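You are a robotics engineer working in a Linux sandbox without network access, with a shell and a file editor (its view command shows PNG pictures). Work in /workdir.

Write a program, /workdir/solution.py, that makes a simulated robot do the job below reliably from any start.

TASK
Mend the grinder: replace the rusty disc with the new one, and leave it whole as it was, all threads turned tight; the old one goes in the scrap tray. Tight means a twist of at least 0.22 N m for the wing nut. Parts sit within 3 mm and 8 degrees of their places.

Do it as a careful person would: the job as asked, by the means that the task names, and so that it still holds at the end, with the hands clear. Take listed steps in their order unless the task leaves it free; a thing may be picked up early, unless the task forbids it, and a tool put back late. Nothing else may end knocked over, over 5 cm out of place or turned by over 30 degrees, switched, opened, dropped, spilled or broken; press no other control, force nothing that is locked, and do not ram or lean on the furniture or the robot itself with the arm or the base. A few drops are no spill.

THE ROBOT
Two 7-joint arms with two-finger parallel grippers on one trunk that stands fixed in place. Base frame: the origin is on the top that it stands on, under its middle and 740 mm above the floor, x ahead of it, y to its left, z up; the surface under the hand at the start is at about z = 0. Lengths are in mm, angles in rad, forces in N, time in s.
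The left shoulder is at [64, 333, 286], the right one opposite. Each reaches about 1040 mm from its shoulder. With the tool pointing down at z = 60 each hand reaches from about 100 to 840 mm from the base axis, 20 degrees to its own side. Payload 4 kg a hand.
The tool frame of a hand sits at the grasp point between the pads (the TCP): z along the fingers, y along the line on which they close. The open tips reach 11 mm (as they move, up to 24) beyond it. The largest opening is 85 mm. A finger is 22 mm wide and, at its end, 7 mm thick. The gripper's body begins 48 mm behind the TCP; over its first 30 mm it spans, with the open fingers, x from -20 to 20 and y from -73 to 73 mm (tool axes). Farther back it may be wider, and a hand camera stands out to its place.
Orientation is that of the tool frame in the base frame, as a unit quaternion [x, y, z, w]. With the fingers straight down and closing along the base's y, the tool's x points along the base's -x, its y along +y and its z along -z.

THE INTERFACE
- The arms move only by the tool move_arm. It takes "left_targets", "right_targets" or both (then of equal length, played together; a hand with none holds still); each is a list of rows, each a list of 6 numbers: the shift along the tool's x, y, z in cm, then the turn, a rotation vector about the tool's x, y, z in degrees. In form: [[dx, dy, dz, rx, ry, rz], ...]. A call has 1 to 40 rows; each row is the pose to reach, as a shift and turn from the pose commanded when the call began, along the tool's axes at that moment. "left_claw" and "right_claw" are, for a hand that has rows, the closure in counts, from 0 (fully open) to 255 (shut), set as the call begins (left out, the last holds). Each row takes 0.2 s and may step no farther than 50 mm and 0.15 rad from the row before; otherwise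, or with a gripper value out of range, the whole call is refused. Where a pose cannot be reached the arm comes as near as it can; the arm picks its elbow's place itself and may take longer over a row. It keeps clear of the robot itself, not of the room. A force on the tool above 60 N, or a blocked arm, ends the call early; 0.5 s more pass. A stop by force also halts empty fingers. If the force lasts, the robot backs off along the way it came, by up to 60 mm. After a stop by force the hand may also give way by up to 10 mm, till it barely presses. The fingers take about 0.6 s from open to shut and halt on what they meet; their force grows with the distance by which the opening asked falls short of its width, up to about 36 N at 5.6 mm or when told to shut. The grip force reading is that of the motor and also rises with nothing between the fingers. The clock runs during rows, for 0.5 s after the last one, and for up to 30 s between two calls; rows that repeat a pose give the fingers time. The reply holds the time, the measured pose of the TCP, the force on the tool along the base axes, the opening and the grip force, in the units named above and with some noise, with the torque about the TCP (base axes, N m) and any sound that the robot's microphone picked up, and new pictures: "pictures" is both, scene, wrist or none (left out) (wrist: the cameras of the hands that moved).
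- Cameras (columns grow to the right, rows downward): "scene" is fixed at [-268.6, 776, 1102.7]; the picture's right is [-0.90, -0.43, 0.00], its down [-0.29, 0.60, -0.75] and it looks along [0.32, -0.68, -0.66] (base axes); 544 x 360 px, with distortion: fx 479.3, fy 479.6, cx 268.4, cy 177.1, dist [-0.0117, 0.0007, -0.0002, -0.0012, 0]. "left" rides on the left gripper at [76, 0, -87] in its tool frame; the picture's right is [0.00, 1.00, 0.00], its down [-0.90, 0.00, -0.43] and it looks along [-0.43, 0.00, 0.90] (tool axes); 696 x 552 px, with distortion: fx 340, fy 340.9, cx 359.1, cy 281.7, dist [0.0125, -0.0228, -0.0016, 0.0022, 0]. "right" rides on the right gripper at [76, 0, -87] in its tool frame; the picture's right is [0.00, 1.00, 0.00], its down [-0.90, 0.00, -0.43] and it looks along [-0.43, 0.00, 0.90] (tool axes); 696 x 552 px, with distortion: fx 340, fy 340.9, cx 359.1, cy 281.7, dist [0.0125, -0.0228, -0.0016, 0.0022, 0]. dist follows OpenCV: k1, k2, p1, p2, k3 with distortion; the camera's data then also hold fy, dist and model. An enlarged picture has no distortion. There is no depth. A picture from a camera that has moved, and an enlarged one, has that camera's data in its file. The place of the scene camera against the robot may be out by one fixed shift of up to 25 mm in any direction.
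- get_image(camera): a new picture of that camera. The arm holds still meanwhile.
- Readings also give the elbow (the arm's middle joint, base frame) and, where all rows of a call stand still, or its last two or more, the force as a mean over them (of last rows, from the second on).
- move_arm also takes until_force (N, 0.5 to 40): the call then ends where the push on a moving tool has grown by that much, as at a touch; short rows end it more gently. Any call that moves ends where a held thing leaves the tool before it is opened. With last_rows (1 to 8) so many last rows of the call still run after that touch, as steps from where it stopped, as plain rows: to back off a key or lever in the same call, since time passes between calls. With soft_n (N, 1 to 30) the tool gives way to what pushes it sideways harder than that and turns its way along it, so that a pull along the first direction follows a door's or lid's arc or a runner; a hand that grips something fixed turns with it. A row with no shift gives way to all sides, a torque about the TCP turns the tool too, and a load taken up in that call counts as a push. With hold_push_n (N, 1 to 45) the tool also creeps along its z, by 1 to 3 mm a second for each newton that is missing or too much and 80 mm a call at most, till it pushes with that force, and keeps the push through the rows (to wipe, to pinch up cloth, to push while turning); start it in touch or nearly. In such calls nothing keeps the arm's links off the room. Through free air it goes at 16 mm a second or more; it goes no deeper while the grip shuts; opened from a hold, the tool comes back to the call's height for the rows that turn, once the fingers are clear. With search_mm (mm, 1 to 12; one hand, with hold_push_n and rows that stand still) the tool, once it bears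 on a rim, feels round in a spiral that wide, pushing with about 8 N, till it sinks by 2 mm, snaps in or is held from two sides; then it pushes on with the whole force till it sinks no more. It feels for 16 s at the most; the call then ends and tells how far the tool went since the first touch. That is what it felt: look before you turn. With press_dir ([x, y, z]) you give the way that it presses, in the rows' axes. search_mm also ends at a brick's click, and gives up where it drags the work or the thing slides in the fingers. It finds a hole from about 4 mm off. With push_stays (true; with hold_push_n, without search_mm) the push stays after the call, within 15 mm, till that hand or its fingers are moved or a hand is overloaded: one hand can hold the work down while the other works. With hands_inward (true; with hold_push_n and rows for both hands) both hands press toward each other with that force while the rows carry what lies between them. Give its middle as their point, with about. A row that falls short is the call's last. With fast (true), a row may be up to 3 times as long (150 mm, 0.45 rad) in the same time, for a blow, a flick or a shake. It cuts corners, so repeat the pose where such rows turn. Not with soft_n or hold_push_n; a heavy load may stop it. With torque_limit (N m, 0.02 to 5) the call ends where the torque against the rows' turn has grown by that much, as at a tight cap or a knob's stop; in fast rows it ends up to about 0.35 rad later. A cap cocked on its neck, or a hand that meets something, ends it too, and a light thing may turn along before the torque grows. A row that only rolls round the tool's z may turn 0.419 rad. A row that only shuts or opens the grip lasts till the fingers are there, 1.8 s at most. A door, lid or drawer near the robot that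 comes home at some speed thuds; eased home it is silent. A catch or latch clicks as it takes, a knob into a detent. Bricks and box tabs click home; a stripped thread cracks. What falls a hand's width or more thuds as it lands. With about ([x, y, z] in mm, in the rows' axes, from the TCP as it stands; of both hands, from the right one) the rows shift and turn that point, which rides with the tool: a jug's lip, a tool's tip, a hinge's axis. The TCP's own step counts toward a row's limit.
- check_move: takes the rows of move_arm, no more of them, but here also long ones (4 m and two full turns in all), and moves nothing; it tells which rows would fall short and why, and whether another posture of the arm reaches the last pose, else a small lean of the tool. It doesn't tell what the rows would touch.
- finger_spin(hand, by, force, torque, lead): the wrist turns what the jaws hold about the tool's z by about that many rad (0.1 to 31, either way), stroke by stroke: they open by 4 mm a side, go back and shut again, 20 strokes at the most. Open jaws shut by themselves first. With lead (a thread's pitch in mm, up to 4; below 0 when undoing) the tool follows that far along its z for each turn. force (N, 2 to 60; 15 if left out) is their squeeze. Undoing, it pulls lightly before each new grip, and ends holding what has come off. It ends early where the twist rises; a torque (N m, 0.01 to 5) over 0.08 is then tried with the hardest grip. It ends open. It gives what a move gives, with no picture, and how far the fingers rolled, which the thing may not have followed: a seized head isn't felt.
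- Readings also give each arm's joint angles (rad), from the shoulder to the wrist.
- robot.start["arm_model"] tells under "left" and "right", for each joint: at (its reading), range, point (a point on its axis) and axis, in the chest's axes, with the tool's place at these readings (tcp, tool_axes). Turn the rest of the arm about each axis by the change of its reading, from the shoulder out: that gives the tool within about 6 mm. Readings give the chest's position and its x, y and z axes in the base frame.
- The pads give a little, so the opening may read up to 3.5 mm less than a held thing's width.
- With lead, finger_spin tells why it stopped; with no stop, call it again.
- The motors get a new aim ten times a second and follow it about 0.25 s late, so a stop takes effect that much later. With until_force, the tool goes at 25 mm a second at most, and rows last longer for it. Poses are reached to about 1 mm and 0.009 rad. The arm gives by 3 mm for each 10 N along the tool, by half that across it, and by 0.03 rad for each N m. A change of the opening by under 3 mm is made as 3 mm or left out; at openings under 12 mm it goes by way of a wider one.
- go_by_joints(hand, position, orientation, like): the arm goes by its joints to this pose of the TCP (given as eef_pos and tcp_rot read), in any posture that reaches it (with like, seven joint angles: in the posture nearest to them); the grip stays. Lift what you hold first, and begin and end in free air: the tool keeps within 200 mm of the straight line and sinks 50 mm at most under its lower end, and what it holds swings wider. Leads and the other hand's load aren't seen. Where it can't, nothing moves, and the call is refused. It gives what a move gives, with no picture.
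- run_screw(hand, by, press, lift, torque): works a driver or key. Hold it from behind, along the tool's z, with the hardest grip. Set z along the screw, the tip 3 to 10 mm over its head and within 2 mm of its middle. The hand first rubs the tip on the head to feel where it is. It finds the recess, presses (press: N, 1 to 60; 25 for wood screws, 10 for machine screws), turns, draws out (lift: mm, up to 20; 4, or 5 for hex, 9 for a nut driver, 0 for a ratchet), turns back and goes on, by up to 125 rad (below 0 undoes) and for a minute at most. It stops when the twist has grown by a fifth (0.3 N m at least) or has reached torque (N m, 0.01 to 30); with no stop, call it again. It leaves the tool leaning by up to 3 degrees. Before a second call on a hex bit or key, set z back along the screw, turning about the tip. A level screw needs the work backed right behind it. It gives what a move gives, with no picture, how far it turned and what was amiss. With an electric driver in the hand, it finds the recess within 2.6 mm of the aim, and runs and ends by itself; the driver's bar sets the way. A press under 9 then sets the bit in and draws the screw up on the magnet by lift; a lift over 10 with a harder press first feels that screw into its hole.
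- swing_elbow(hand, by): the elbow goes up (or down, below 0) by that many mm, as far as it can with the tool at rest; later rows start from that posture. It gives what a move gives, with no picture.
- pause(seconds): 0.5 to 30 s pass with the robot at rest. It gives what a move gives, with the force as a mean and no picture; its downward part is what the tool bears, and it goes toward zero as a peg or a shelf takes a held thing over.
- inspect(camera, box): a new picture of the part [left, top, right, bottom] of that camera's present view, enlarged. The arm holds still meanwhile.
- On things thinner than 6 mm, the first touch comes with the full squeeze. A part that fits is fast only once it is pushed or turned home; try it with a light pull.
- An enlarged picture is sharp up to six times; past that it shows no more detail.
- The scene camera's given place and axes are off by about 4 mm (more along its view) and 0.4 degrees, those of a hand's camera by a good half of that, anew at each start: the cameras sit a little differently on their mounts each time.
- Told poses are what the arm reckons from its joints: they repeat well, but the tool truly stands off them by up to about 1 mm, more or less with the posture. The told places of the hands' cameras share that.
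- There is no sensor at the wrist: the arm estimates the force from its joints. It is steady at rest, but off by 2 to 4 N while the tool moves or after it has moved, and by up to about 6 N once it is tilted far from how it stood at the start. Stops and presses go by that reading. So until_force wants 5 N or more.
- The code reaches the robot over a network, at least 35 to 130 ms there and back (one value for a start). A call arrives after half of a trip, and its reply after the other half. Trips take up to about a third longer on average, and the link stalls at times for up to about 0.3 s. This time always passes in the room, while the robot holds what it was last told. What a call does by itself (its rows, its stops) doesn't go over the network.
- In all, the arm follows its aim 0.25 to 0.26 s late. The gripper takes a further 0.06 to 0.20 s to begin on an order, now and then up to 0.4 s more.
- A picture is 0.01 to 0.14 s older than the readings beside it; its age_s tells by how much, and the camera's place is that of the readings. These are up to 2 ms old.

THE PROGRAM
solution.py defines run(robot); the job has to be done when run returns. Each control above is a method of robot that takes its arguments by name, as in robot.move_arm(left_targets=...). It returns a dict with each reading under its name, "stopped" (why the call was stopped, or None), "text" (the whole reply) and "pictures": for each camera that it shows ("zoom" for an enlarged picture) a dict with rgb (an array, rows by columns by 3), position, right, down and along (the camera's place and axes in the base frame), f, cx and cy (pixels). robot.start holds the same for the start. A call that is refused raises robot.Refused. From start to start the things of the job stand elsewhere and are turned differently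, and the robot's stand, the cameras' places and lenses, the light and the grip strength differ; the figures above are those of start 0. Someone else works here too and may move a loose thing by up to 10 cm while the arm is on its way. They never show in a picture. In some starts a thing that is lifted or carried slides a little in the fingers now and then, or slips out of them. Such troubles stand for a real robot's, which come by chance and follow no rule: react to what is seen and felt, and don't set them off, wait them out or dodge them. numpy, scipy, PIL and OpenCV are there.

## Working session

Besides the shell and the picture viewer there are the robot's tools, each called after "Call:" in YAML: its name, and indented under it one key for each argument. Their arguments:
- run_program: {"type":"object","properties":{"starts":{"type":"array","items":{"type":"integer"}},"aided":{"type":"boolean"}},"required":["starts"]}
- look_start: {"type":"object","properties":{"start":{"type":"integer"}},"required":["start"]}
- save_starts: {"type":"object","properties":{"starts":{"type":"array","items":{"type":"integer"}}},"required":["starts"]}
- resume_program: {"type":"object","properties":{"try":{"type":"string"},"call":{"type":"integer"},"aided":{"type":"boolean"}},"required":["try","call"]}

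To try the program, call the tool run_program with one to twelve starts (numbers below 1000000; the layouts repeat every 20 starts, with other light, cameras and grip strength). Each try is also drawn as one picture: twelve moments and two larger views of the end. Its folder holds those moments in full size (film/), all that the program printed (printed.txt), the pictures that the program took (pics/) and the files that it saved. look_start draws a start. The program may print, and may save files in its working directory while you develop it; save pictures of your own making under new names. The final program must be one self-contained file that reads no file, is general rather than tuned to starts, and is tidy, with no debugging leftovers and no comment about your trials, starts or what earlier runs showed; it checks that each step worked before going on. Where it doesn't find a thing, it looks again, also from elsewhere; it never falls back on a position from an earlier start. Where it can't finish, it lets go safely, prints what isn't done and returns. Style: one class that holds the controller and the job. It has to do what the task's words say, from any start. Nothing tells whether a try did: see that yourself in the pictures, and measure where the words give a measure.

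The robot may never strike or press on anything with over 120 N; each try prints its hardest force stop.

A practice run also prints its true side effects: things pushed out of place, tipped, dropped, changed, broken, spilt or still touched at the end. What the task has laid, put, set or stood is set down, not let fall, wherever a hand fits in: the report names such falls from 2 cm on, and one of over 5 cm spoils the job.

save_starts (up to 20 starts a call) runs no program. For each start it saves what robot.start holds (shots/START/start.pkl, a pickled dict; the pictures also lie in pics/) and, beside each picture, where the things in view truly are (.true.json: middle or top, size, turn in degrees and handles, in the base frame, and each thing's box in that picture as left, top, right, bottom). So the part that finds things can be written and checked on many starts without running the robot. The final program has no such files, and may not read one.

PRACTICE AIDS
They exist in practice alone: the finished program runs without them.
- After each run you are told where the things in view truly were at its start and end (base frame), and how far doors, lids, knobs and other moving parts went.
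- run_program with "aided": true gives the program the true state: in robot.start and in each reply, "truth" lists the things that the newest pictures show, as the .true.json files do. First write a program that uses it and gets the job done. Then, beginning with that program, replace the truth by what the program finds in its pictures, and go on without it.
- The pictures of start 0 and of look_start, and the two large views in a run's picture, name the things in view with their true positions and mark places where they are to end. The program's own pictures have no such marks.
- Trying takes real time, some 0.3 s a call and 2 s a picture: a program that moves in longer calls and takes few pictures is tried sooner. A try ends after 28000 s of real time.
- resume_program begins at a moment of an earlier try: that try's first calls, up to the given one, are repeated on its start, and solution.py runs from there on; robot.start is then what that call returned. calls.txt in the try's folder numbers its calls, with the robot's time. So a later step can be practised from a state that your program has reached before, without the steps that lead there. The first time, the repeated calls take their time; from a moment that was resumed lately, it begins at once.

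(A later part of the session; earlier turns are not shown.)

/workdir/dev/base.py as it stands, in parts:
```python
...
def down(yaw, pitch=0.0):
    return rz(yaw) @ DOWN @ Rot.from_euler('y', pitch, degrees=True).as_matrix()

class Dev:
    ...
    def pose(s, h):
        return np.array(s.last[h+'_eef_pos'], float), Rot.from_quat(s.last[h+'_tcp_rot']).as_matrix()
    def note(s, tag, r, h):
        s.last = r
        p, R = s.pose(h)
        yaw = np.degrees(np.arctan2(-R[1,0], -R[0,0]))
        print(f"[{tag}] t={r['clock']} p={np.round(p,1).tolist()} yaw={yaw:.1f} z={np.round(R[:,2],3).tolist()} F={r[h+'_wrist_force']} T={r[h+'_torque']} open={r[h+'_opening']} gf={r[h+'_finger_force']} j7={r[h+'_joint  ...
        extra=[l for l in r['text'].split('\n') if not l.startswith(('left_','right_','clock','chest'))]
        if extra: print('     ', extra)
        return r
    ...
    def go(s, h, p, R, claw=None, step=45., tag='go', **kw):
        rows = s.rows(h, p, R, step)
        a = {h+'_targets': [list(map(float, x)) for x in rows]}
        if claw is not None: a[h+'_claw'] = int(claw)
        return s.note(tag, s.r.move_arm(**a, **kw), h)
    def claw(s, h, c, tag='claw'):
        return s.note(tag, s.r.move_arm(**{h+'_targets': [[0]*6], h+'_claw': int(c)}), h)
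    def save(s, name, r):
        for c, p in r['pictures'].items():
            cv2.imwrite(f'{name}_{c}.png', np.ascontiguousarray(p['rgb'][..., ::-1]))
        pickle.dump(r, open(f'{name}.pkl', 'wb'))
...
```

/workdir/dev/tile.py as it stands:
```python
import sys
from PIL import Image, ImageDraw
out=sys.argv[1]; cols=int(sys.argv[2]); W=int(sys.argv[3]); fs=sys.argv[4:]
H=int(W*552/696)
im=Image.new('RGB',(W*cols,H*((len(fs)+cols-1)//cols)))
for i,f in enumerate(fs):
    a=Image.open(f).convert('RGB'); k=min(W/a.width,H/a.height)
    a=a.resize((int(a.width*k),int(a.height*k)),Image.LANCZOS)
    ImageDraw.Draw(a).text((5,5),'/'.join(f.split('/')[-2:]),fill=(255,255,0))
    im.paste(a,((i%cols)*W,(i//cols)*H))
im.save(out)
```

View /workdir/dev/t.png

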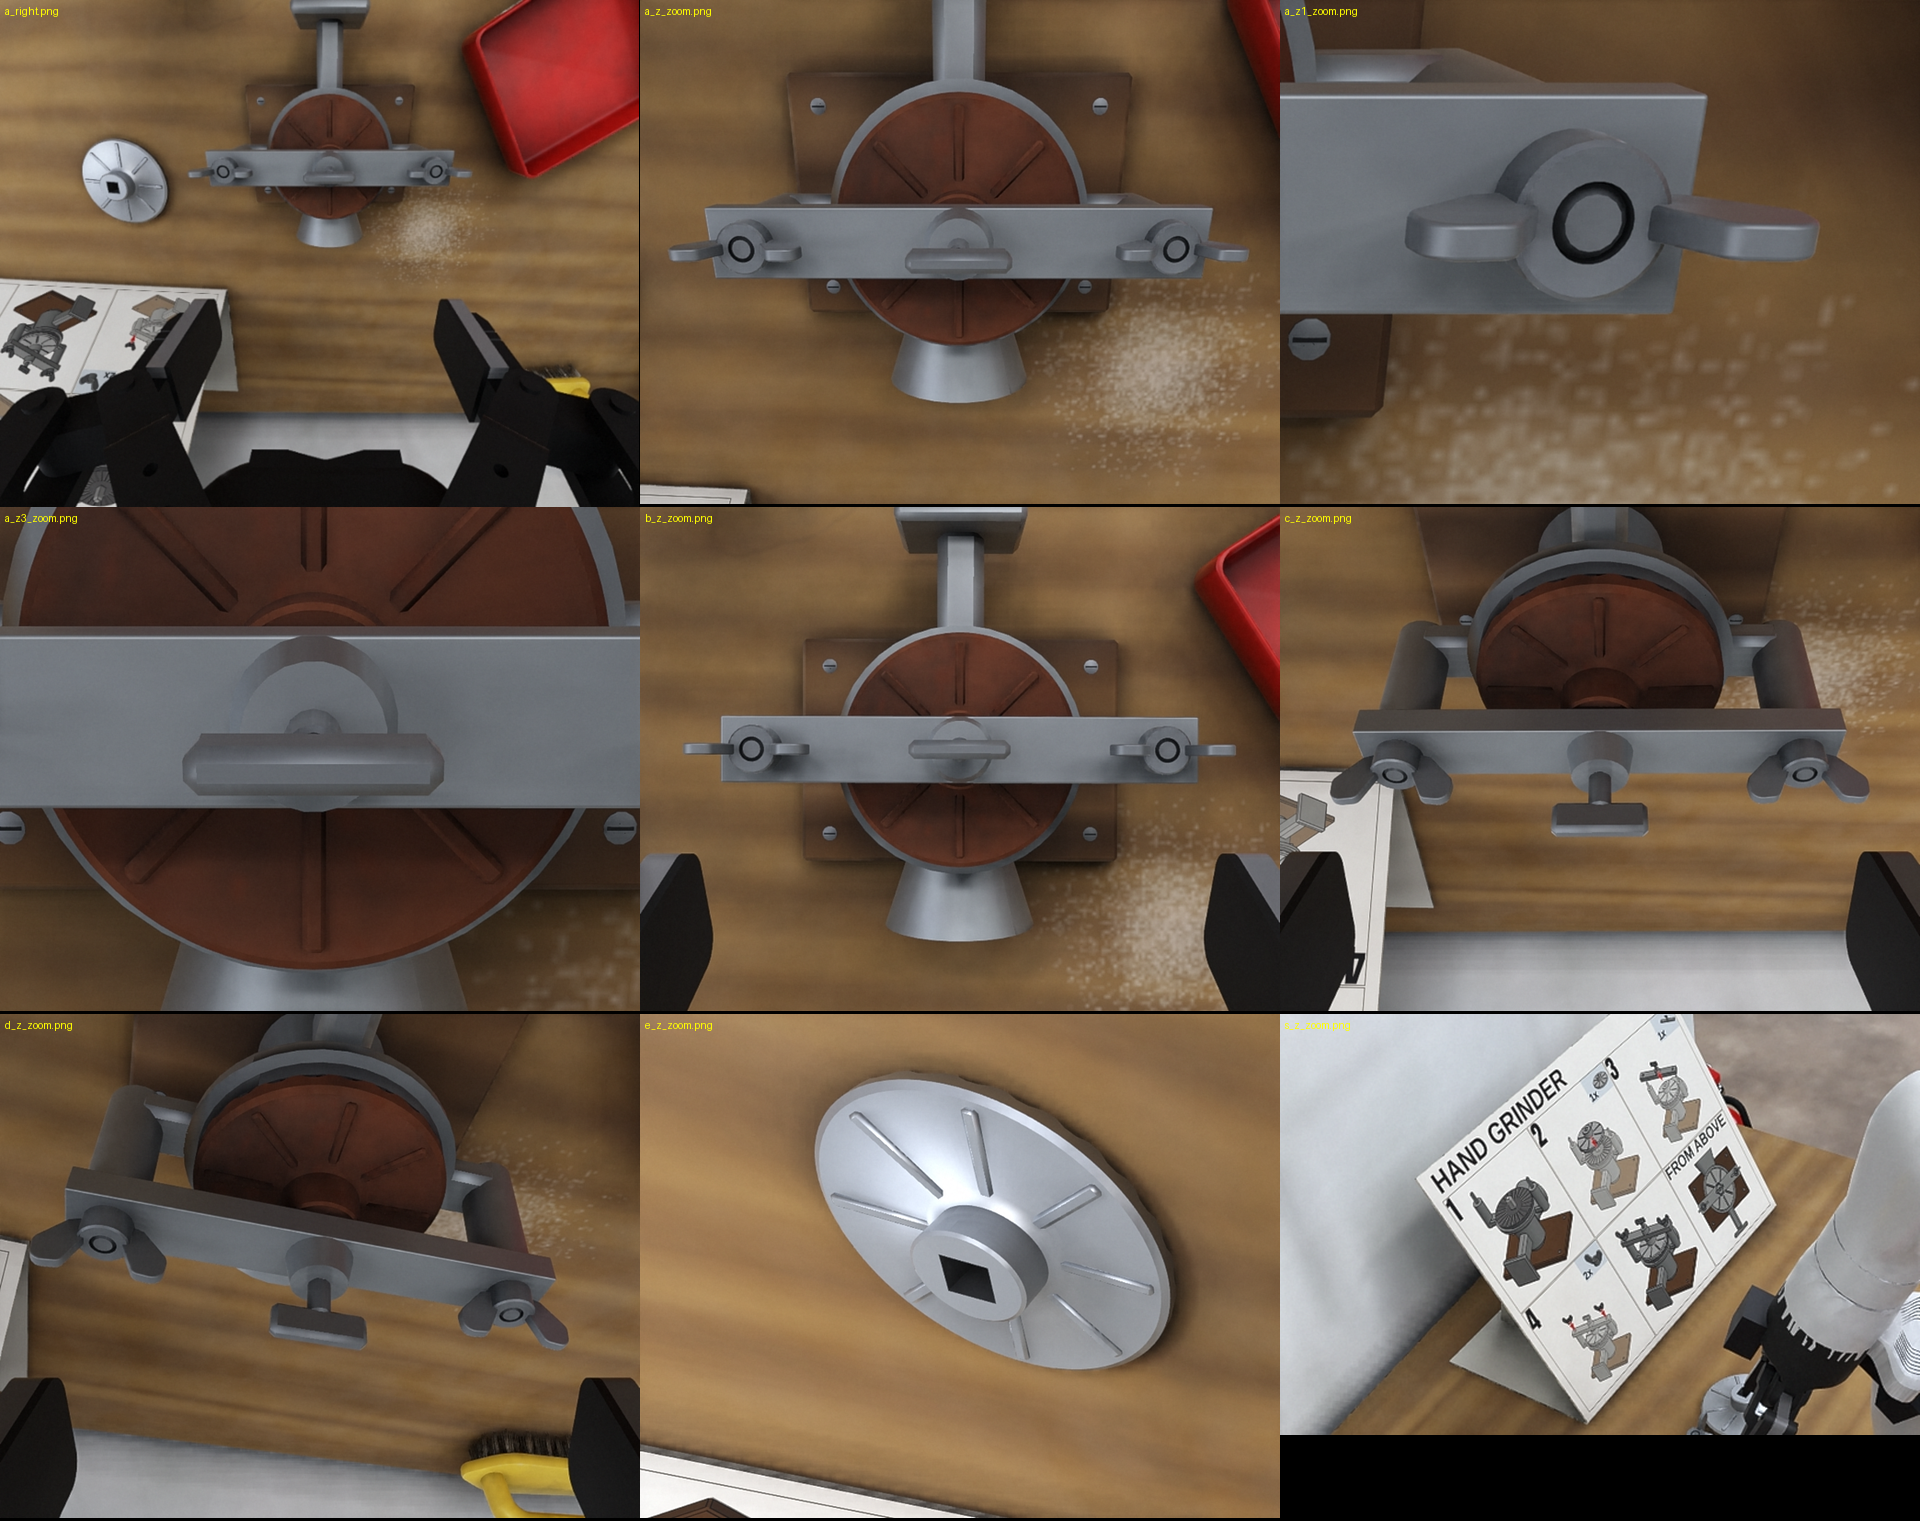

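```bash
cd /workdir; cat >> dev/base.py <<'EOF'
    def roll(s, h, deg, dz=0.0, tag='roll', n=None, **kw):
        n = n or int(np.ceil(abs(deg)/(8.0 if dz else 23.0)))
        rows=[[0,0,dz*k/n/10,0,0,deg*k/n] for k in range(1,n+1)]
        return s.note(tag, s.r.move_arm(**{h+'_targets':rows}, **kw), h)
    def truth(s, r, names):
        for t in r.get('truth',[]):
            if t['name'] in names: print('      ', t['name'], t.get('centre'), t.get('yaw'), t.get('tilt'), t.get('foot_top_z'))
    def hand(s, h, name, box=(250,300,470,474)):
        r=s.r.inspect(camera=h, box=list(box)); s.save(name,r); return r
EOF
cat dev/base.py > solution.py; cat >> solution.py <<'EOF'

def run(robot):
    d = Dev(robot)
    h='right'
    N=np.array([260.,-128,167])
    d.go('left',[400,200,400],down(0))
    d.go(h,[300,-200,330],down(90))
    d.go(h,N+[0,0,40],down(90),claw=90)
    d.go(h,N,down(90),step=10)
    d.go(h,N,down(90))
    d.hand(h,'h0')
    print(robot.check_move(right_targets=[[0,0,0,0,0,-90],[0,0,0,0,0,-180],[0,0,0,0,0,-270]])['text'])
    for i in range(8):
        d.claw(h,255)
        if i==0: d.hand(h,'h1')
        d.roll(h,-20); 
        d.roll(h,-160)
        p,R=d.pose(h)
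        r=d.go(h,p+[0,0,3],R,tag='pull')
        r=d.hand(h,f'u{i}'); d.truth(r,['wing nut'])
        d.go(h,p,R)
        d.claw(h,90)
        d.roll(h,180)
EOF
```

```text
(no output)
```

Call:
run_program:
  starts: [1]
  aided: true

```text
start 1: the program ran to its end; ended at 106 s after 72 calls; force stops 0; side effects: none; picture: runs/003_start1/film.png
truly, at the start (base frame, mm): new disc middle [299.0, -436.0, 14.0], turned -5.0 degrees; pressure bridge middle [260.0, -200.0, 153.0], turned -90.0 degrees; wing nut middle [260.0, -128.0, 152.0], turned -90.0 degrees; wing nut middle [260.0, -272.0, 152.0], turned -90.0 degrees; rusty disc middle [260.0, -200.0, 114.0], turned -90.0 degrees; scrap tray top [181.0, 36.0, 4.0], turned -57.0 degrees; scrubbing brush middle [610.0, 103.0, 42.0], turned -84.0 degrees; leaflet middle [527.0, -554.0, 133.0], turned -93.0 degrees
truly, at the end (base frame, mm): new disc middle [299.0, -436.0, 14.0], turned -5.0 degrees; pressure bridge middle [260.0, -200.0, 153.0], turned -90.0 degrees; wing nut middle [260.0, -128.0, 157.0], turned -90.0 degrees; wing nut middle [260.0, -272.0, 152.0], turned -90.0 degrees; rusty disc middle [260.0, -200.0, 114.0], turned -90.0 degrees; scrap tray top [181.0, 36.0, 4.0], turned -57.0 degrees; scrap tray middle [181.0, 36.0, 20.0], turned -57.0 degrees; scrubbing brush middle [610.0, 103.0, 42.0], turned -84.0 degrees; noodle bowl middle [570.0, 370.0, 43.0], turned -90.0 degrees

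       wing nut [260.0, -128.0, 156.0] 90.0 0 [145.0, 167.0]
       wing nut [260.0, -272.0, 152.0] -90.0 0 [141.0, 163.0]
[go] t=89.4 p=[259.9, -128.1, 185.4] yaw=-89.7 z=[0.006, 0.003, -1.0] F=[0.5, -2.2, -9.5] T=[-0.04, -0.25, -0.08] open=3.5 gf=33.2 j7=-0.244 stop=None
      ["right joints allow a turn about the tool's z of: [3.665, -3.84]"]
[claw] t=91.0 p=[260.0, -127.5, 185.6] yaw=-89.6 z=[0.006, 0.006, -1.0] F=[-1.5, 0.0, -0.9] T=[-0.02, -0.31, -0.07] open=55.2 gf=0.0 j7=-0.243 stop=None
      ["right joints allow a turn about the tool's z of: [3.665, -3.84]"]
[roll] t=94.2 p=[259.6, -127.9, 188.0] yaw=90.2 z=[0.01, 0.007, -1.0] F=[0.8, 0.3, 0.2] T=[0.0, -0.02, -0.17] open=55.2 gf=0.1 j7=-2.379 stop=None
      ["right joints allow a turn about the tool's z of: [0.698, -6.283]"]
[claw] t=95.6 p=[259.9, -127.9, 188.0] yaw=90.2 z=[0.01, 0.007, -1.0] F=[1.9, 0.3, 0.1] T=[-0.07, -0.06, -0.18] open=3.5 gf=32.2 j7=-2.381 stop=None
      ["right joints allow a turn about the tool's z of: [0.698, -6.283]"]
[roll] t=96.6 p=[260.1, -127.9, 188.0] yaw=110.4 z=[0.002, 0.006, -1.0] F=[0.0, 0.7, 0.2] T=[-0.13, 0.04, 0.06] open=3.5 gf=32.7 j7=-2.056 stop=None
      ["right joints allow a turn about the tool's z of: [1.047, -6.283]"]
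[roll] t=99.4 p=[260.0, -128.2, 188.8] yaw=-89.5 z=[0.008, 0.003, -1.0] F=[-1.6, -2.7, 2.9] T=[0.08, -0.25, -0.12] open=3.5 gf=32.4 j7=-0.103 stop=None
      ["right joints allow a turn about the tool's z of: [3.665, -3.84]"]
[pull] t=100.3 p=[260.0, -128.1, 188.8] yaw=-89.6 z=[0.007, 0.001, -1.0] F=[0.2, -2.4, -5.5] T=[0.16, -0.28, -0.09] open=3.5 gf=32.5 j7=-0.103 stop=None
      ["right joints allow a turn about the tool's z of: [3.665, -3.84]"]
       wing nut [260.0, -128.0, 157.0] -90.0 0 [146.0, 168.0]
       wing nut [260.0, -272.0, 152.0] -90.0 0 [141.0, 163.0]
[go] t=101.3 p=[260.0, -128.1, 188.8] yaw=-89.6 z=[0.007, 0.001, -1.0] F=[0.3, -2.8, -5.8] T=[0.19, -0.25, -0.09] open=3.5 gf=31.9 j7=-0.103 stop=None
      ["right joints allow a turn about the tool's z of: [3.665, -3.84]"]
[claw] t=103.0 p=[260.1, -127.8, 188.9] yaw=-89.6 z=[0.007, 0.001, -1.0] F=[-1.1, -0.5, 0.1] T=[0.11, -0.22, -0.16] open=55.2 gf=0.0 j7=-0.103 stop=None
      ["right joints allow a turn about the tool's z of: [3.665, -3.84]"]
[roll] t=106.1 p=[260.0, -128.1, 191.0] yaw=90.3 z=[0.008, 0.009, -1.0] F=[0.2, -0.5, -0.5] T=[0.04, -0.11, 0.04] open=55.2 gf=0.1 j7=-2.37 stop=None
      ["right joints allow a turn about the tool's z of: [0.698, -5.585]"]
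```

```bash
cd /workdir; cd runs/003*; grep -v "joints allow" printed.txt | cut -c1-220 | sed 's/z=\[[^]]*\]//' | head -70;  python3 ../../dev/tile.py ../../dev/t.png 4 400 h0_zoom.png h1_zoom.png u?_zoom.png
```

```text
[go] t=2.6 p=[401.0, 199.7, 400.1] yaw=-0.1  F=[0.0, -0.9, -0.8] T=[0.1, -0.15, 0.17] open=85.1 gf=0.0 j7=2.801 stop=None
[go] t=5.7 p=[299.5, -199.6, 329.7] yaw=90.2  F=[-0.7, -0.5, -1.1] T=[0.07, -0.31, 0.2] open=85.1 gf=0.0 j7=-2.019 stop=None
[go] t=7.9 p=[261.8, -128.1, 207.9] yaw=90.0  F=[-0.2, -0.6, -0.9] T=[0.1, -0.07, 0.13] open=55.2 gf=0.1 j7=-2.428 stop=None
[go] t=9.5 p=[259.5, -128.1, 166.7] yaw=90.0  F=[-0.4, -0.7, 0.2] T=[0.12, 0.03, 0.23] open=55.2 gf=0.1 j7=-2.529 stop=None
[go] t=11.1 p=[260.3, -127.7, 166.9] yaw=90.0  F=[-0.3, -0.4, 0.3] T=[-0.07, -0.1, 0.12] open=55.2 gf=0.0 j7=-2.513 stop=None
every row is in reach
[claw] t=12.6 p=[259.9, -127.8, 166.8] yaw=90.0  F=[1.5, 0.2, 0.1] T=[-0.06, 0.09, 0.11] open=16.7 gf=36.9 j7=-2.513 stop=None
[roll] t=13.7 p=[259.9, -127.8, 166.9] yaw=109.8  F=[-0.3, 1.3, -0.7] T=[-0.06, -0.09, 0.28] open=16.7 gf=37.3 j7=-2.279 stop=None
[roll] t=16.5 p=[260.0, -128.2, 167.7] yaw=-89.8  F=[0.7, -2.9, 0.1] T=[-0.05, -0.08, 0.02] open=16.7 gf=37.0 j7=-0.269 stop=None
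[pull] t=17.3 p=[259.9, -128.2, 167.7] yaw=-89.9  F=[2.2, -2.3, -5.4] T=[-0.01, 0.01, 0.01] open=16.7 gf=36.8 j7=-0.272 stop=None
       wing nut [260.0, -128.0, 152.0] 90.0 0 [142.0, 163.0]
       wing nut [260.0, -272.0, 152.0] -90.0 0 [141.0, 163.0]
[go] t=18.3 p=[259.9, -128.2, 167.7] yaw=-89.9  F=[1.9, -1.8, -6.5] T=[-0.05, -0.1, 0.01] open=16.7 gf=37.2 j7=-0.272 stop=None
[claw] t=20.0 p=[259.9, -128.1, 167.6] yaw=-89.8  F=[0.7, 0.5, -0.2] T=[-0.01, -0.02, -0.07] open=54.8 gf=0.0 j7=-0.271 stop=None
[roll] t=23.1 p=[260.0, -127.4, 170.3] yaw=89.8  F=[-0.9, 0.7, -0.9] T=[-0.26, -0.19, 0.04] open=54.8 gf=0.0 j7=-2.328 stop=None
[claw] t=24.5 p=[260.1, -128.1, 170.3] yaw=89.7  F=[0.2, 0.1, -0.5] T=[-0.1, -0.32, 0.17] open=16.7 gf=36.3 j7=-2.33 stop=None
[roll] t=25.5 p=[260.2, -128.1, 170.4] yaw=109.9  F=[-0.7, -0.6, -0.3] T=[0.18, -0.3, 0.04] open=16.7 gf=36.5 j7=-2.028 stop=None
[roll] t=28.1 p=[259.9, -128.0, 170.9] yaw=-90.1  F=[-1.2, -2.0, 1.6] T=[-0.11, -0.09, 0.04] open=16.7 gf=36.6 j7=-0.26 stop=None
[pull] t=29.0 p=[259.9, -128.0, 170.9] yaw=-90.0  F=[2.2, -2.4, -6.1] T=[-0.13, 0.06, 0.03] open=16.7 gf=36.0 j7=-0.258 stop=None
       wing nut [260.0, -128.0, 153.0] -90.0 0 [142.0, 164.0]
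       wing nut [260.0, -272.0, 152.0] -90.0 0 [141.0, 163.0]
[go] t=30.0 p=[259.9, -127.9, 170.9] yaw=-90.0  F=[2.1, -2.7, -6.4] T=[-0.12, 0.02, 0.03] open=16.7 gf=36.6 j7=-0.258 stop=None
[claw] t=31.7 p=[259.9, -127.9, 170.9] yaw=-90.0  F=[0.5, -0.3, -0.9] T=[-0.13, 0.04, 0.0] open=54.8 gf=0.0 j7=-0.258 stop=None
[roll] t=34.7 p=[259.7, -127.2, 173.4] yaw=89.7  F=[0.0, -0.1, -0.3] T=[-0.13, -0.05, 0.06] open=54.8 gf=0.1 j7=-2.358 stop=None
[claw] t=36.1 p=[260.0, -127.2, 173.4] yaw=89.8  F=[1.0, -0.2, 0.1] T=[-0.17, -0.08, -0.07] open=16.7 gf=37.0 j7=-2.358 stop=None
[roll] t=37.0 p=[259.8, -127.2, 173.5] yaw=110.1  F=[0.4, 0.2, -1.0] T=[0.12, -0.01, 0.02] open=16.7 gf=36.8 j7=-2.054 stop=None
[roll] t=39.7 p=[260.1, -128.7, 174.0] yaw=-89.7  F=[-3.8, -4.0, 1.1] T=[-0.14, -0.04, -0.23] open=16.7 gf=36.7 j7=-0.267 stop=None
[pull] t=40.5 p=[260.1, -128.7, 174.0] yaw=-89.8  F=[-0.1, -2.3, -6.9] T=[-0.08, -0.08, -0.18] open=16.7 gf=37.2 j7=-0.269 stop=None
       wing nut [260.0, -128.0, 154.0] 90.0 0 [143.0, 164.0]
       wing nut [260.0, -272.0, 152.0] -90.0 0 [141.0, 163.0]
[go] t=41.5 p=[260.1, -128.7, 174.0] yaw=-89.8  F=[0.0, -2.1, -7.0] T=[-0.13, -0.06, -0.18] open=16.7 gf=37.4 j7=-0.269 stop=None
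[claw] t=43.8 p=[260.1, -128.7, 174.0] yaw=-89.8  F=[-0.6, 0.3, -0.2] T=[-0.05, -0.06, -0.15] open=54.8 gf=0.0 j7=-0.267 stop=None
[roll] t=46.8 p=[259.7, -127.3, 176.4] yaw=89.8  F=[-0.3, 0.5, -0.1] T=[-0.19, -0.22, 0.02] open=54.8 gf=0.1 j7=-2.368 stop=None
[claw] t=48.4 p=[260.1, -127.2, 177.3] yaw=89.9  F=[-0.5, 0.1, 2.7] T=[-0.09, -0.04, 0.0] open=3.5 gf=32.7 j7=-2.365 stop=None
[roll] t=49.4 p=[259.8, -127.2, 177.3] yaw=110.0  F=[0.5, 0.0, 1.4] T=[-0.16, 0.19, -0.04] open=3.5 gf=33.5 j7=-2.063 stop=None
[roll] t=52.1 p=[260.0, -128.9, 178.1] yaw=-90.2  F=[0.6, -3.1, 5.9] T=[-0.49, 0.04, -0.15] open=3.5 gf=32.9 j7=-0.293 stop=None
[pull] t=53.0 p=[260.1, -128.9, 178.1] yaw=-90.2  F=[1.9, -1.8, -3.1] T=[-0.4, 0.0, -0.13] open=3.5 gf=33.0 j7=-0.291 stop=None
       wing nut [260.0, -128.0, 154.0] -90.0 0 [143.0, 165.0]
       wing nut [260.0, -272.0, 152.0] -90.0 0 [141.0, 163.0]
[go] t=54.0 p=[260.1, -128.9, 178.1] yaw=-90.2  F=[2.0, -1.8, -3.0] T=[-0.41, 0.02, -0.15] open=3.5 gf=33.4 j7=-0.291 stop=None
[claw] t=55.2 p=[259.2, -127.2, 179.1] yaw=-90.2  F=[0.0, 0.0, -1.2] T=[-0.1, 0.05, -0.17] open=55.2 gf=0.0 j7=-0.288 stop=None
[roll] t=58.2 p=[259.5, -127.6, 178.8] yaw=89.7  F=[-0.2, -1.4, -0.2] T=[0.3, 0.1, 0.22] open=55.2 gf=0.0 j7=-2.37 stop=None
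[claw] t=59.9 p=[259.9, -128.0, 179.0] yaw=89.8  F=[1.7, -1.9, -0.3] T=[0.21, 0.01, 0.25] open=3.5 gf=32.9 j7=-2.37 stop=None
[roll] t=60.8 p=[259.9, -128.1, 179.0] yaw=110.0  F=[0.3, 0.9, 0.1] T=[-0.07, -0.14, 0.19] open=3.5 gf=32.8 j7=-2.059 stop=None
[roll] t=63.6 p=[260.1, -128.1, 179.6] yaw=-89.8  F=[0.5, -3.6, -0.1] T=[-0.19, -0.3, -0.01] open=3.5 gf=32.9 j7=-0.213 stop=None
[pull] t=64.4 p=[260.1, -128.2, 179.6] yaw=-90.0  F=[1.0, -2.7, -5.3] T=[-0.18, -0.32, 0.05] open=3.5 gf=32.9 j7=-0.211 stop=None
       wing nut [260.0, -128.0, 155.0] 90.0 0 [144.0, 166.0]
       wing nut [260.0, -272.0, 152.0] -90.0 0 [141.0, 163.0]
[go] t=65.4 p=[260.1, -128.1, 179.6] yaw=-89.8  F=[1.6, -2.5, -8.7] T=[-0.03, -0.27, 0.01] open=3.5 gf=33.5 j7=-0.211 stop=None
[claw] t=67.1 p=[259.9, -127.7, 179.8] yaw=-89.8  F=[-0.3, -0.6, 0.0] T=[0.02, -0.29, -0.09] open=55.2 gf=0.0 j7=-0.209 stop=None
[roll] t=70.2 p=[259.2, -127.5, 182.0] yaw=89.7  F=[-0.6, 0.0, -0.3] T=[0.07, -0.26, -0.07] open=55.2 gf=0.0 j7=-2.391 stop=None
[claw] t=71.8 p=[259.8, -127.5, 182.3] yaw=90.2  F=[1.6, -0.2, -0.9] T=[-0.06, -0.28, -0.07] open=3.5 gf=33.1 j7=-2.384 stop=None
[roll] t=72.8 p=[259.7, -127.5, 182.4] yaw=110.1  F=[-0.1, 1.3, -1.0] T=[-0.17, -0.17, 0.08] open=3.5 gf=33.2 j7=-2.077 stop=None
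[roll] t=75.5 p=[259.9, -128.5, 183.0] yaw=-89.8  F=[-1.7, -3.0, 3.0] T=[-0.22, -0.12, -0.02] open=3.5 gf=32.9 j7=-0.253 stop=None
[pull] t=76.3 p=[259.9, -128.5, 183.1] yaw=-89.8  F=[0.1, -2.7, -5.4] T=[-0.1, -0.1, -0.01] open=3.5 gf=33.1 j7=-0.251 stop=None
       wing nut [260.0, -128.0, 156.0] -90.0 0 [145.0, 166.0]
       wing nut [260.0, -272.0, 152.0] -90.0 0 [141.0, 163.0]
[go] t=77.3 p=[259.9, -128.5, 183.1] yaw=-89.8  F=[0.0, -2.4, -5.6] T=[-0.13, -0.14, 0.01] open=3.5 gf=32.8 j7=-0.251 stop=None
[claw] t=79.2 p=[260.0, -128.0, 183.2] yaw=-89.8  F=[-0.9, 0.1, 0.4] T=[-0.14, -0.13, 0.01] open=55.2 gf=0.1 j7=-0.25 stop=None
[roll] t=82.3 p=[259.7, -127.7, 184.8] yaw=89.8  F=[-0.5, -0.7, 0.0] T=[-0.03, -0.09, -0.04] open=55.2 gf=0.1 j7=-2.381 stop=None
[claw] t=83.7 p=[260.1, -127.8, 184.6] yaw=90.0  F=[1.7, -0.4, -0.4] T=[-0.17, -0.15, -0.06] open=3.5 gf=32.9 j7=-2.382 stop=None
[roll] t=84.8 p=[260.1, -127.9, 184.7] yaw=110.4  F=[0.2, -1.6, -0.5] T=[0.15, -0.12, 0.02] open=3.5 gf=32.8 j7=-2.061 stop=None
[roll] t=87.5 p=[259.9, -128.2, 185.4] yaw=-89.5  F=[-1.3, -2.8, -0.6] T=[-0.13, -0.26, -0.11] open=3.5 gf=33.4 j7=-0.244 stop=None
[pull] t=88.3 p=[260.0, -128.2, 185.4] yaw=-89.7  F=[0.2, -1.8, -9.5] T=[-0.13, -0.3, -0.04] open=3.5 gf=33.0 j7=-0.244 stop=None
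       wing nut [260.0, -128.0, 156.0] 90.0 0 [145.0, 167.0]
       wing nut [260.0, -272.0, 152.0] -90.0 0 [141.0, 163.0]
[go] t=89.4 p=[259.9, -128.1, 185.4] yaw=-89.7  F=[0.5, -2.2, -9.5] T=[-0.04, -0.25, -0.08] open=3.5 gf=33.2 j7=-0.244 stop=None
[claw] t=91.0 p=[260.0, -127.5, 185.6] yaw=-89.6  F=[-1.5, 0.0, -0.9] T=[-0.02, -0.31, -0.07] open=55.2 gf=0.0 j7=-0.243 stop=None
[roll] t=94.2 p=[259.6, -127.9, 188.0] yaw=90.2  F=[0.8, 0.3, 0.2] T=[0.0, -0.02, -0.17] open=55.2 gf=0.1 j7=-2.379 stop=None
[claw] t=95.6 p=[259.9, -127.9, 188.0] yaw=90.2  F=[1.9, 0.3, 0.1] T=[-0.07, -0.06, -0.18] open=3.5 gf=32.2 j7=-2.381 stop=None
```

View /workdir/dev/t.png

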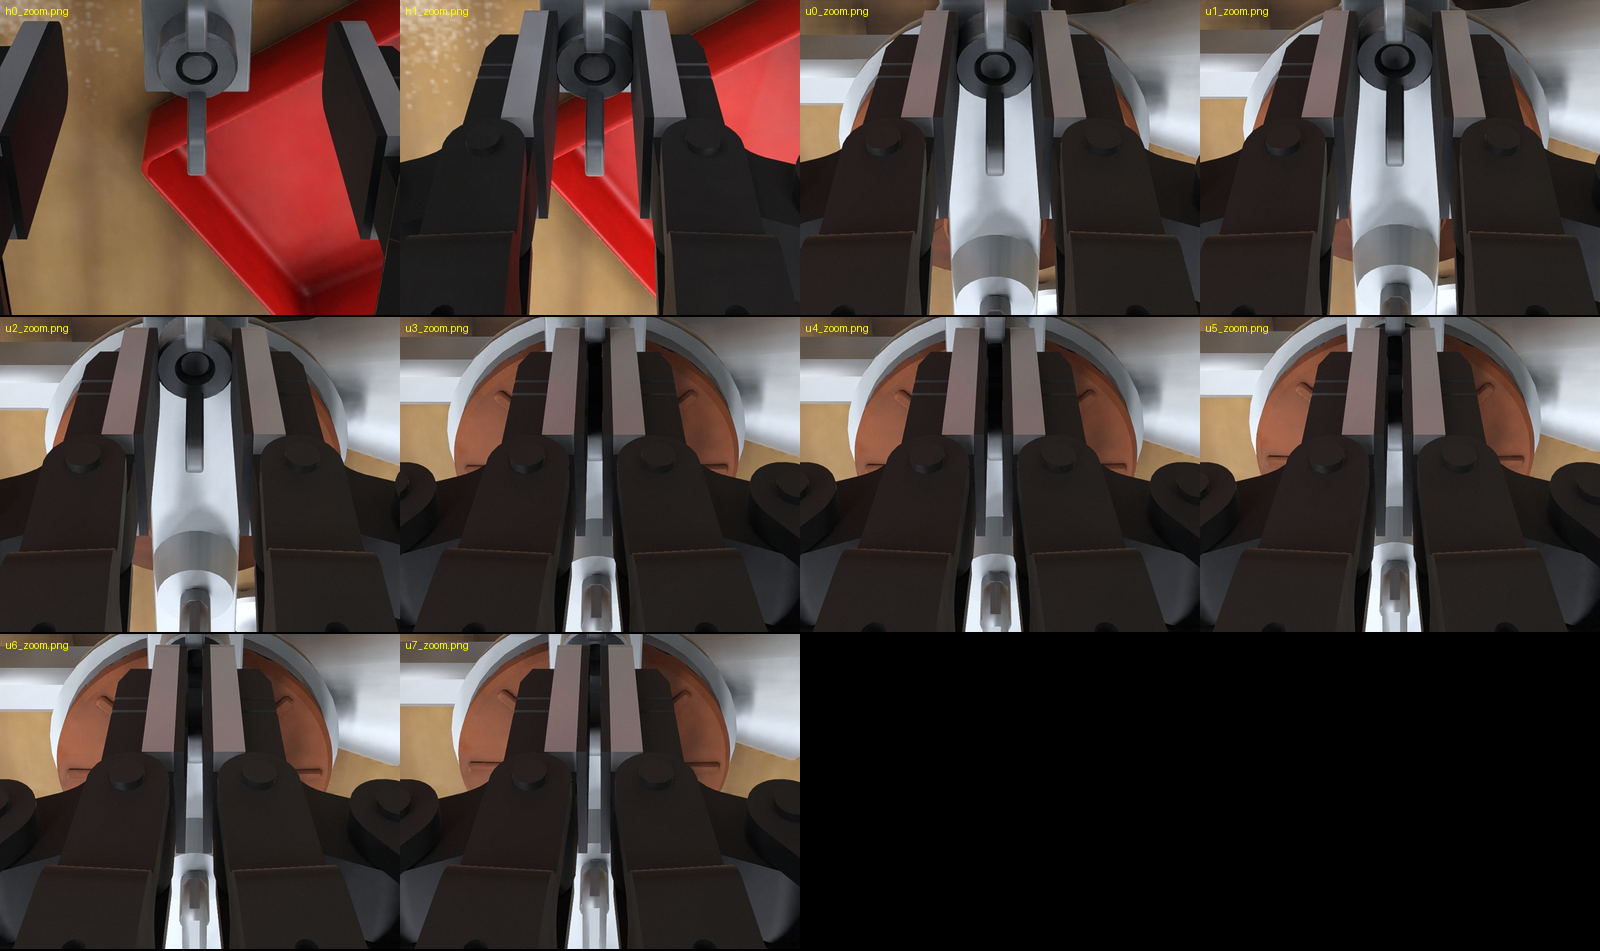

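```bash
cd /workdir; cat > dev/base.py <<'EOF'
import pickle, time
import numpy as np
import cv2
from scipy.spatial.transform import Rotation as Rot

DOWN = np.diag([-1.0, 1.0, -1.0])
def rz(d):
    return Rot.from_euler('z', d, degrees=True).as_matrix()
def down(yaw, pitch=0.0):
    return rz(yaw) @ DOWN @ Rot.from_euler('y', pitch, degrees=True).as_matrix()

class Dev:
    def __init__(s, robot):
        s.r = robot; s.last = robot.start; s.cmd={h:s.pose(h) for h in ('left','right')}; s.quiet=False
    def pose(s, h):
        return np.array(s.last[h+'_eef_pos'], float), Rot.from_quat(s.last[h+'_tcp_rot']).as_matrix()
    def note(s, tag, r, h):
        s.last = r
        p, R = s.pose(h)
        yaw = np.degrees(np.arctan2(-R[1,0], -R[0,0]))
        extra=[l for l in r['text'].split('\n') if not l.startswith(('left_','right_','clock','chest')) and 'joints allow' not in l]
        if not s.quiet or extra:
            print(f"[{tag}] t={r['clock']} p={np.round(p,1).tolist()} e={np.round(p-s.cmd[h][0],1).tolist()} yaw={yaw:.1f} F={r[h+'_wrist_force']} Tz={r[h+'_torque'][2]} o={r[h+'_opening']} stop={r['stopped']}", extra or '')
        return r
    def sync(s,h):
        s.cmd[h]=s.pose(h)
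    def play(s,h,poses,claw=None,tag='',**kw):
        p0,R0=s.cmd[h]
        rows=[[*map(float,R0.T@(p-p0)/10),*map(float,np.degrees(Rot.from_matrix(R0.T@R).as_rotvec()))] for p,R in poses]
        a = {h+'_targets': rows}
        if claw is not None: a[h+'_claw'] = int(claw)
        r=s.r.move_arm(**a, **kw); s.cmd[h]=poses[-1]
        s.note(tag,r,h)
        if r['stopped'] or 'out of reach' in r['text'] or 'hold_push_n' in kw or 'soft_n' in kw: s.sync(h)
        return r
    def go(s, h, p, R=None, claw=None, step=45., tag='go', hold=0, **kw):
        p0,R0=s.cmd[h]; p=np.array(p,float); R=R0 if R is None else R
        w = Rot.from_matrix(R0.T @ R).as_rotvec()
        n = int(max(1, np.ceil(np.linalg.norm(p-p0)/step), np.ceil(np.linalg.norm(w)/0.14)))
        return s.play(h,[(p0+(p-p0)*k/n,R0@Rot.from_rotvec(w*k/n).as_matrix()) for k in range(1,n+1)]+[(p,R)]*hold,claw,tag,**kw)
    def by(s,h,d,**kw):
        return s.go(h,s.cmd[h][0]+np.array(d,float),**kw)
    def claw(s, h, c, tag='claw'):
        return s.play(h,[s.cmd[h]],c,tag)
    def roll(s, h, deg, tag='roll', claw=None, wait=0, after=(), n=None, **kw):
        """deg: counter-clockwise from above"""
        p0,R0=s.cmd[h]
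        n = n or int(np.ceil(abs(deg)/23.0))
        ps=[(p0,R0)]*wait+[(p0,R0@rz(-deg*k/n)) for k in range(1,n+1)]
        ps+=[(p0+np.array([0,0,z]),ps[-1][1]) for z in after]
        return s.play(h,ps,claw,tag,**kw)
    def save(s, name, r):
        for c, p in r['pictures'].items():
            cv2.imwrite(f'{name}_{c}.png', np.ascontiguousarray(p['rgb'][..., ::-1]))
        pickle.dump(r, open(f'{name}.pkl', 'wb'))
    def snap(s, h, name):
        r = s.r.get_image(camera=h); s.save(name, r); return r
    def zoom(s, h, name, P, half):
        p,R=s.pose(h)
        d=R.T@(np.array(P)-p)-[76,0,-87]
        a=d@[-0.43,0,0.903]
        u=359+340*d[1]/a; v=282+340*(d@[-0.903,0,-0.43])/a
        b = [int(max(0,u-half)), int(max(0,v-half*0.79)), int(min(696,u+half)), int(min(552,v+half*0.79))]
        r = s.r.inspect(camera=h, box=b); s.save(name, r); return r
    def look(s, h, P, R, dist, name, half, up=0.0):
        along = R @ np.array([-0.43, 0, 0.903]); dn = R @ np.array([-0.903, 0, -0.43])
        cam = np.array(P) - along*dist + dn*up
        s.go(h, cam - R @ np.array([76., 0, -87]), R)
        return s.zoom(h,name,P,half)
    def truth(s, r, names):
        for t in r.get('truth',[]):
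            if t['name'] in names: print('      ', t['name'], t.get('centre'), t.get('yaw'), t.get('tilt'), t.get('foot_top_z'))
    def hand(s, h, name, box=(250,250,470,424)):
        r=s.r.inspect(camera=h, box=list(box)); s.save(name,r); return r
    def unscrew(d,h,N,yaw):
        d.go(h,[N[0],N[1],215],down(yaw),claw=90)
        d.go(h,[N[0],N[1],167],step=12)
        z=167
        for i in range(30):
            r=d.roll(h,180,claw=255,wait=4,after=[1.5,3.1,3.1],tag=f'undo{i}')
            z+=0.625
            if d.pose(h)[0][2]>z+1.5: break
            p,R=d.cmd[h]; p=np.array([p[0],p[1],z])
            d.quiet=True
            d.play(h,[(p,R)]*5+[(p,R@rz(180*k/8)) for k in range(1,9)],claw=90,tag='back')
            d.quiet=False
        return z
EOF
cat dev/base.py > solution.py; cat >> solution.py <<'EOF'

def run(robot):
    d = Dev(robot)
    h='right'
    d.go('left',[400,200,400],down(0))
    if robot.start['left_eef_pos'][1] < -50:
        N=[360,-178]
        d.go(h,[360,-250,330],down(90))
        d.go(h,[360,-178,215],down(180),claw=90)
        d.go(h,[360,-178,215],down(270),claw=90)
        d.go(h,[360,-178,167],step=12,hold=3)
        d.claw(h,255)
        d.roll(h,25); d.roll(h,-15,n=5)
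        for i in range(45):
            r=d.roll(h,-2 if i<20 else -4,after=[0,0])
        r=d.hand(h,'t'); d.truth(r,['wing nut'])
        d.claw(h,90)
        return
    d.go(h,[300,-200,330],down(90))
    for k,(N,S) in enumerate([((260,-128),(450,-130)),((260,-272),(450,-200))]):
        z=d.unscrew(h,N,90)
        r=d.hand(h,f'off{k}'); d.truth(r,['wing nut'])
        d.by(h,[0,0,15],step=5)
        r=d.hand(h,f'up{k}'); d.truth(r,['wing nut'])
        d.by(h,[0,0,50])
        d.go(h,[S[0],S[1],240],down(180))
        d.go(h,[S[0],S[1],40])
        d.go(h,[S[0],S[1],20],until_force=6,step=4)
        d.claw(h,90)
        r=d.hand(h,f'set{k}'); d.truth(r,['wing nut'])
        d.go(h,[S[0],S[1],260])
    d.claw(h,0)
    d.look(h,[260,-200,140],down(180),200,'nonuts',180,up=30)
    d.zoom(h,'stud_a',[260,-128,145],58)
    d.look(h,[260,-200,140],down(180,-25),200,'nonuts2',180)
    d.zoom(h,'stud_b',[260,-128,145],58)
    d.go(h,[260,-200,240],down(180))
    d.go(h,[260,-200,240],down(270),claw=100)
    d.go(h,[260,-200,185],step=12,hold=2)
    r=d.hand(h,'br0'); d.truth(r,['pressure bridge'])
    d.claw(h,255)
    d.by(h,[0,0,30],step=3)
    r=d.snap(h,'br1'); d.truth(r,['pressure bridge'])
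    r=robot.inspect(camera='scene',box=[200,110,290,170]); d.save('s_br',r)
    d.by(h,[0,0,40])
    d.go(h,[520,-200,260])
    d.go(h,[520,-200,75])
    d.go(h,[520,-200,40],until_force=6,step=4)
    r=robot.inspect(camera='scene',box=[80,60,260,180]); d.save('s_br2',r); d.truth(r,['pressure bridge'])
    d.claw(h,100)
    r=d.snap(h,'br2'); d.truth(r,['pressure bridge'])
    d.go(h,[520,-200,260],claw=0)
    d.go(h,[400,-200,260],down(180))
    d.look(h,[260,-200,130],down(180),200,'nobridge',180,up=30)
    d.zoom(h,'hub_a',[260,-200,128],58)
    d.look(h,[260,-200,130],down(180,-25),200,'nobridge2',180)
    d.go(h,[260,-200,200],down(180))
    d.go(h,[260,-200,200],down(270),claw=100)
    d.go(h,[260,-200,141],step=12,hold=2)
    r=d.hand(h,'rd0'); d.truth(r,['rusty disc'])
    d.claw(h,255)
    d.by(h,[0,0,30],step=3)
    r=d.snap(h,'rd1'); d.truth(r,['rusty disc'])
    d.by(h,[0,0,50])
    d.go(h,[181,36,230])
    d.go(h,[181,36,60])
    d.go(h,[181,36,35],until_force=6,step=4)
    d.claw(h,100)
    r=d.snap(h,'rd2'); d.truth(r,['rusty disc'])
    d.go(h,[181,36,260],claw=0)
    d.go(h,[300,-200,260],down(180))
    d.look(h,[260,-200,120],down(180),200,'bare',180,up=30)
    d.zoom(h,'shaft_a',[260,-200,115],58)
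    d.look(h,[260,-200,120],down(180,-30),200,'bare2',180)
    d.zoom(h,'shaft_b',[260,-200,115],58)
    d.zoom(h,'stud_c',[260,-128,140],58)
    d.go(h,[260,-200,260],down(180))
    d.look(h,[520,-200,20],down(180),220,'tbridge',160,up=30)
    d.look(h,[520,-200,20],down(180,-30),220,'tbridge2',160,up=30)
    d.zoom(h,'tnut',[450,-130,10],58)
EOF
```

```text
(no output)
```

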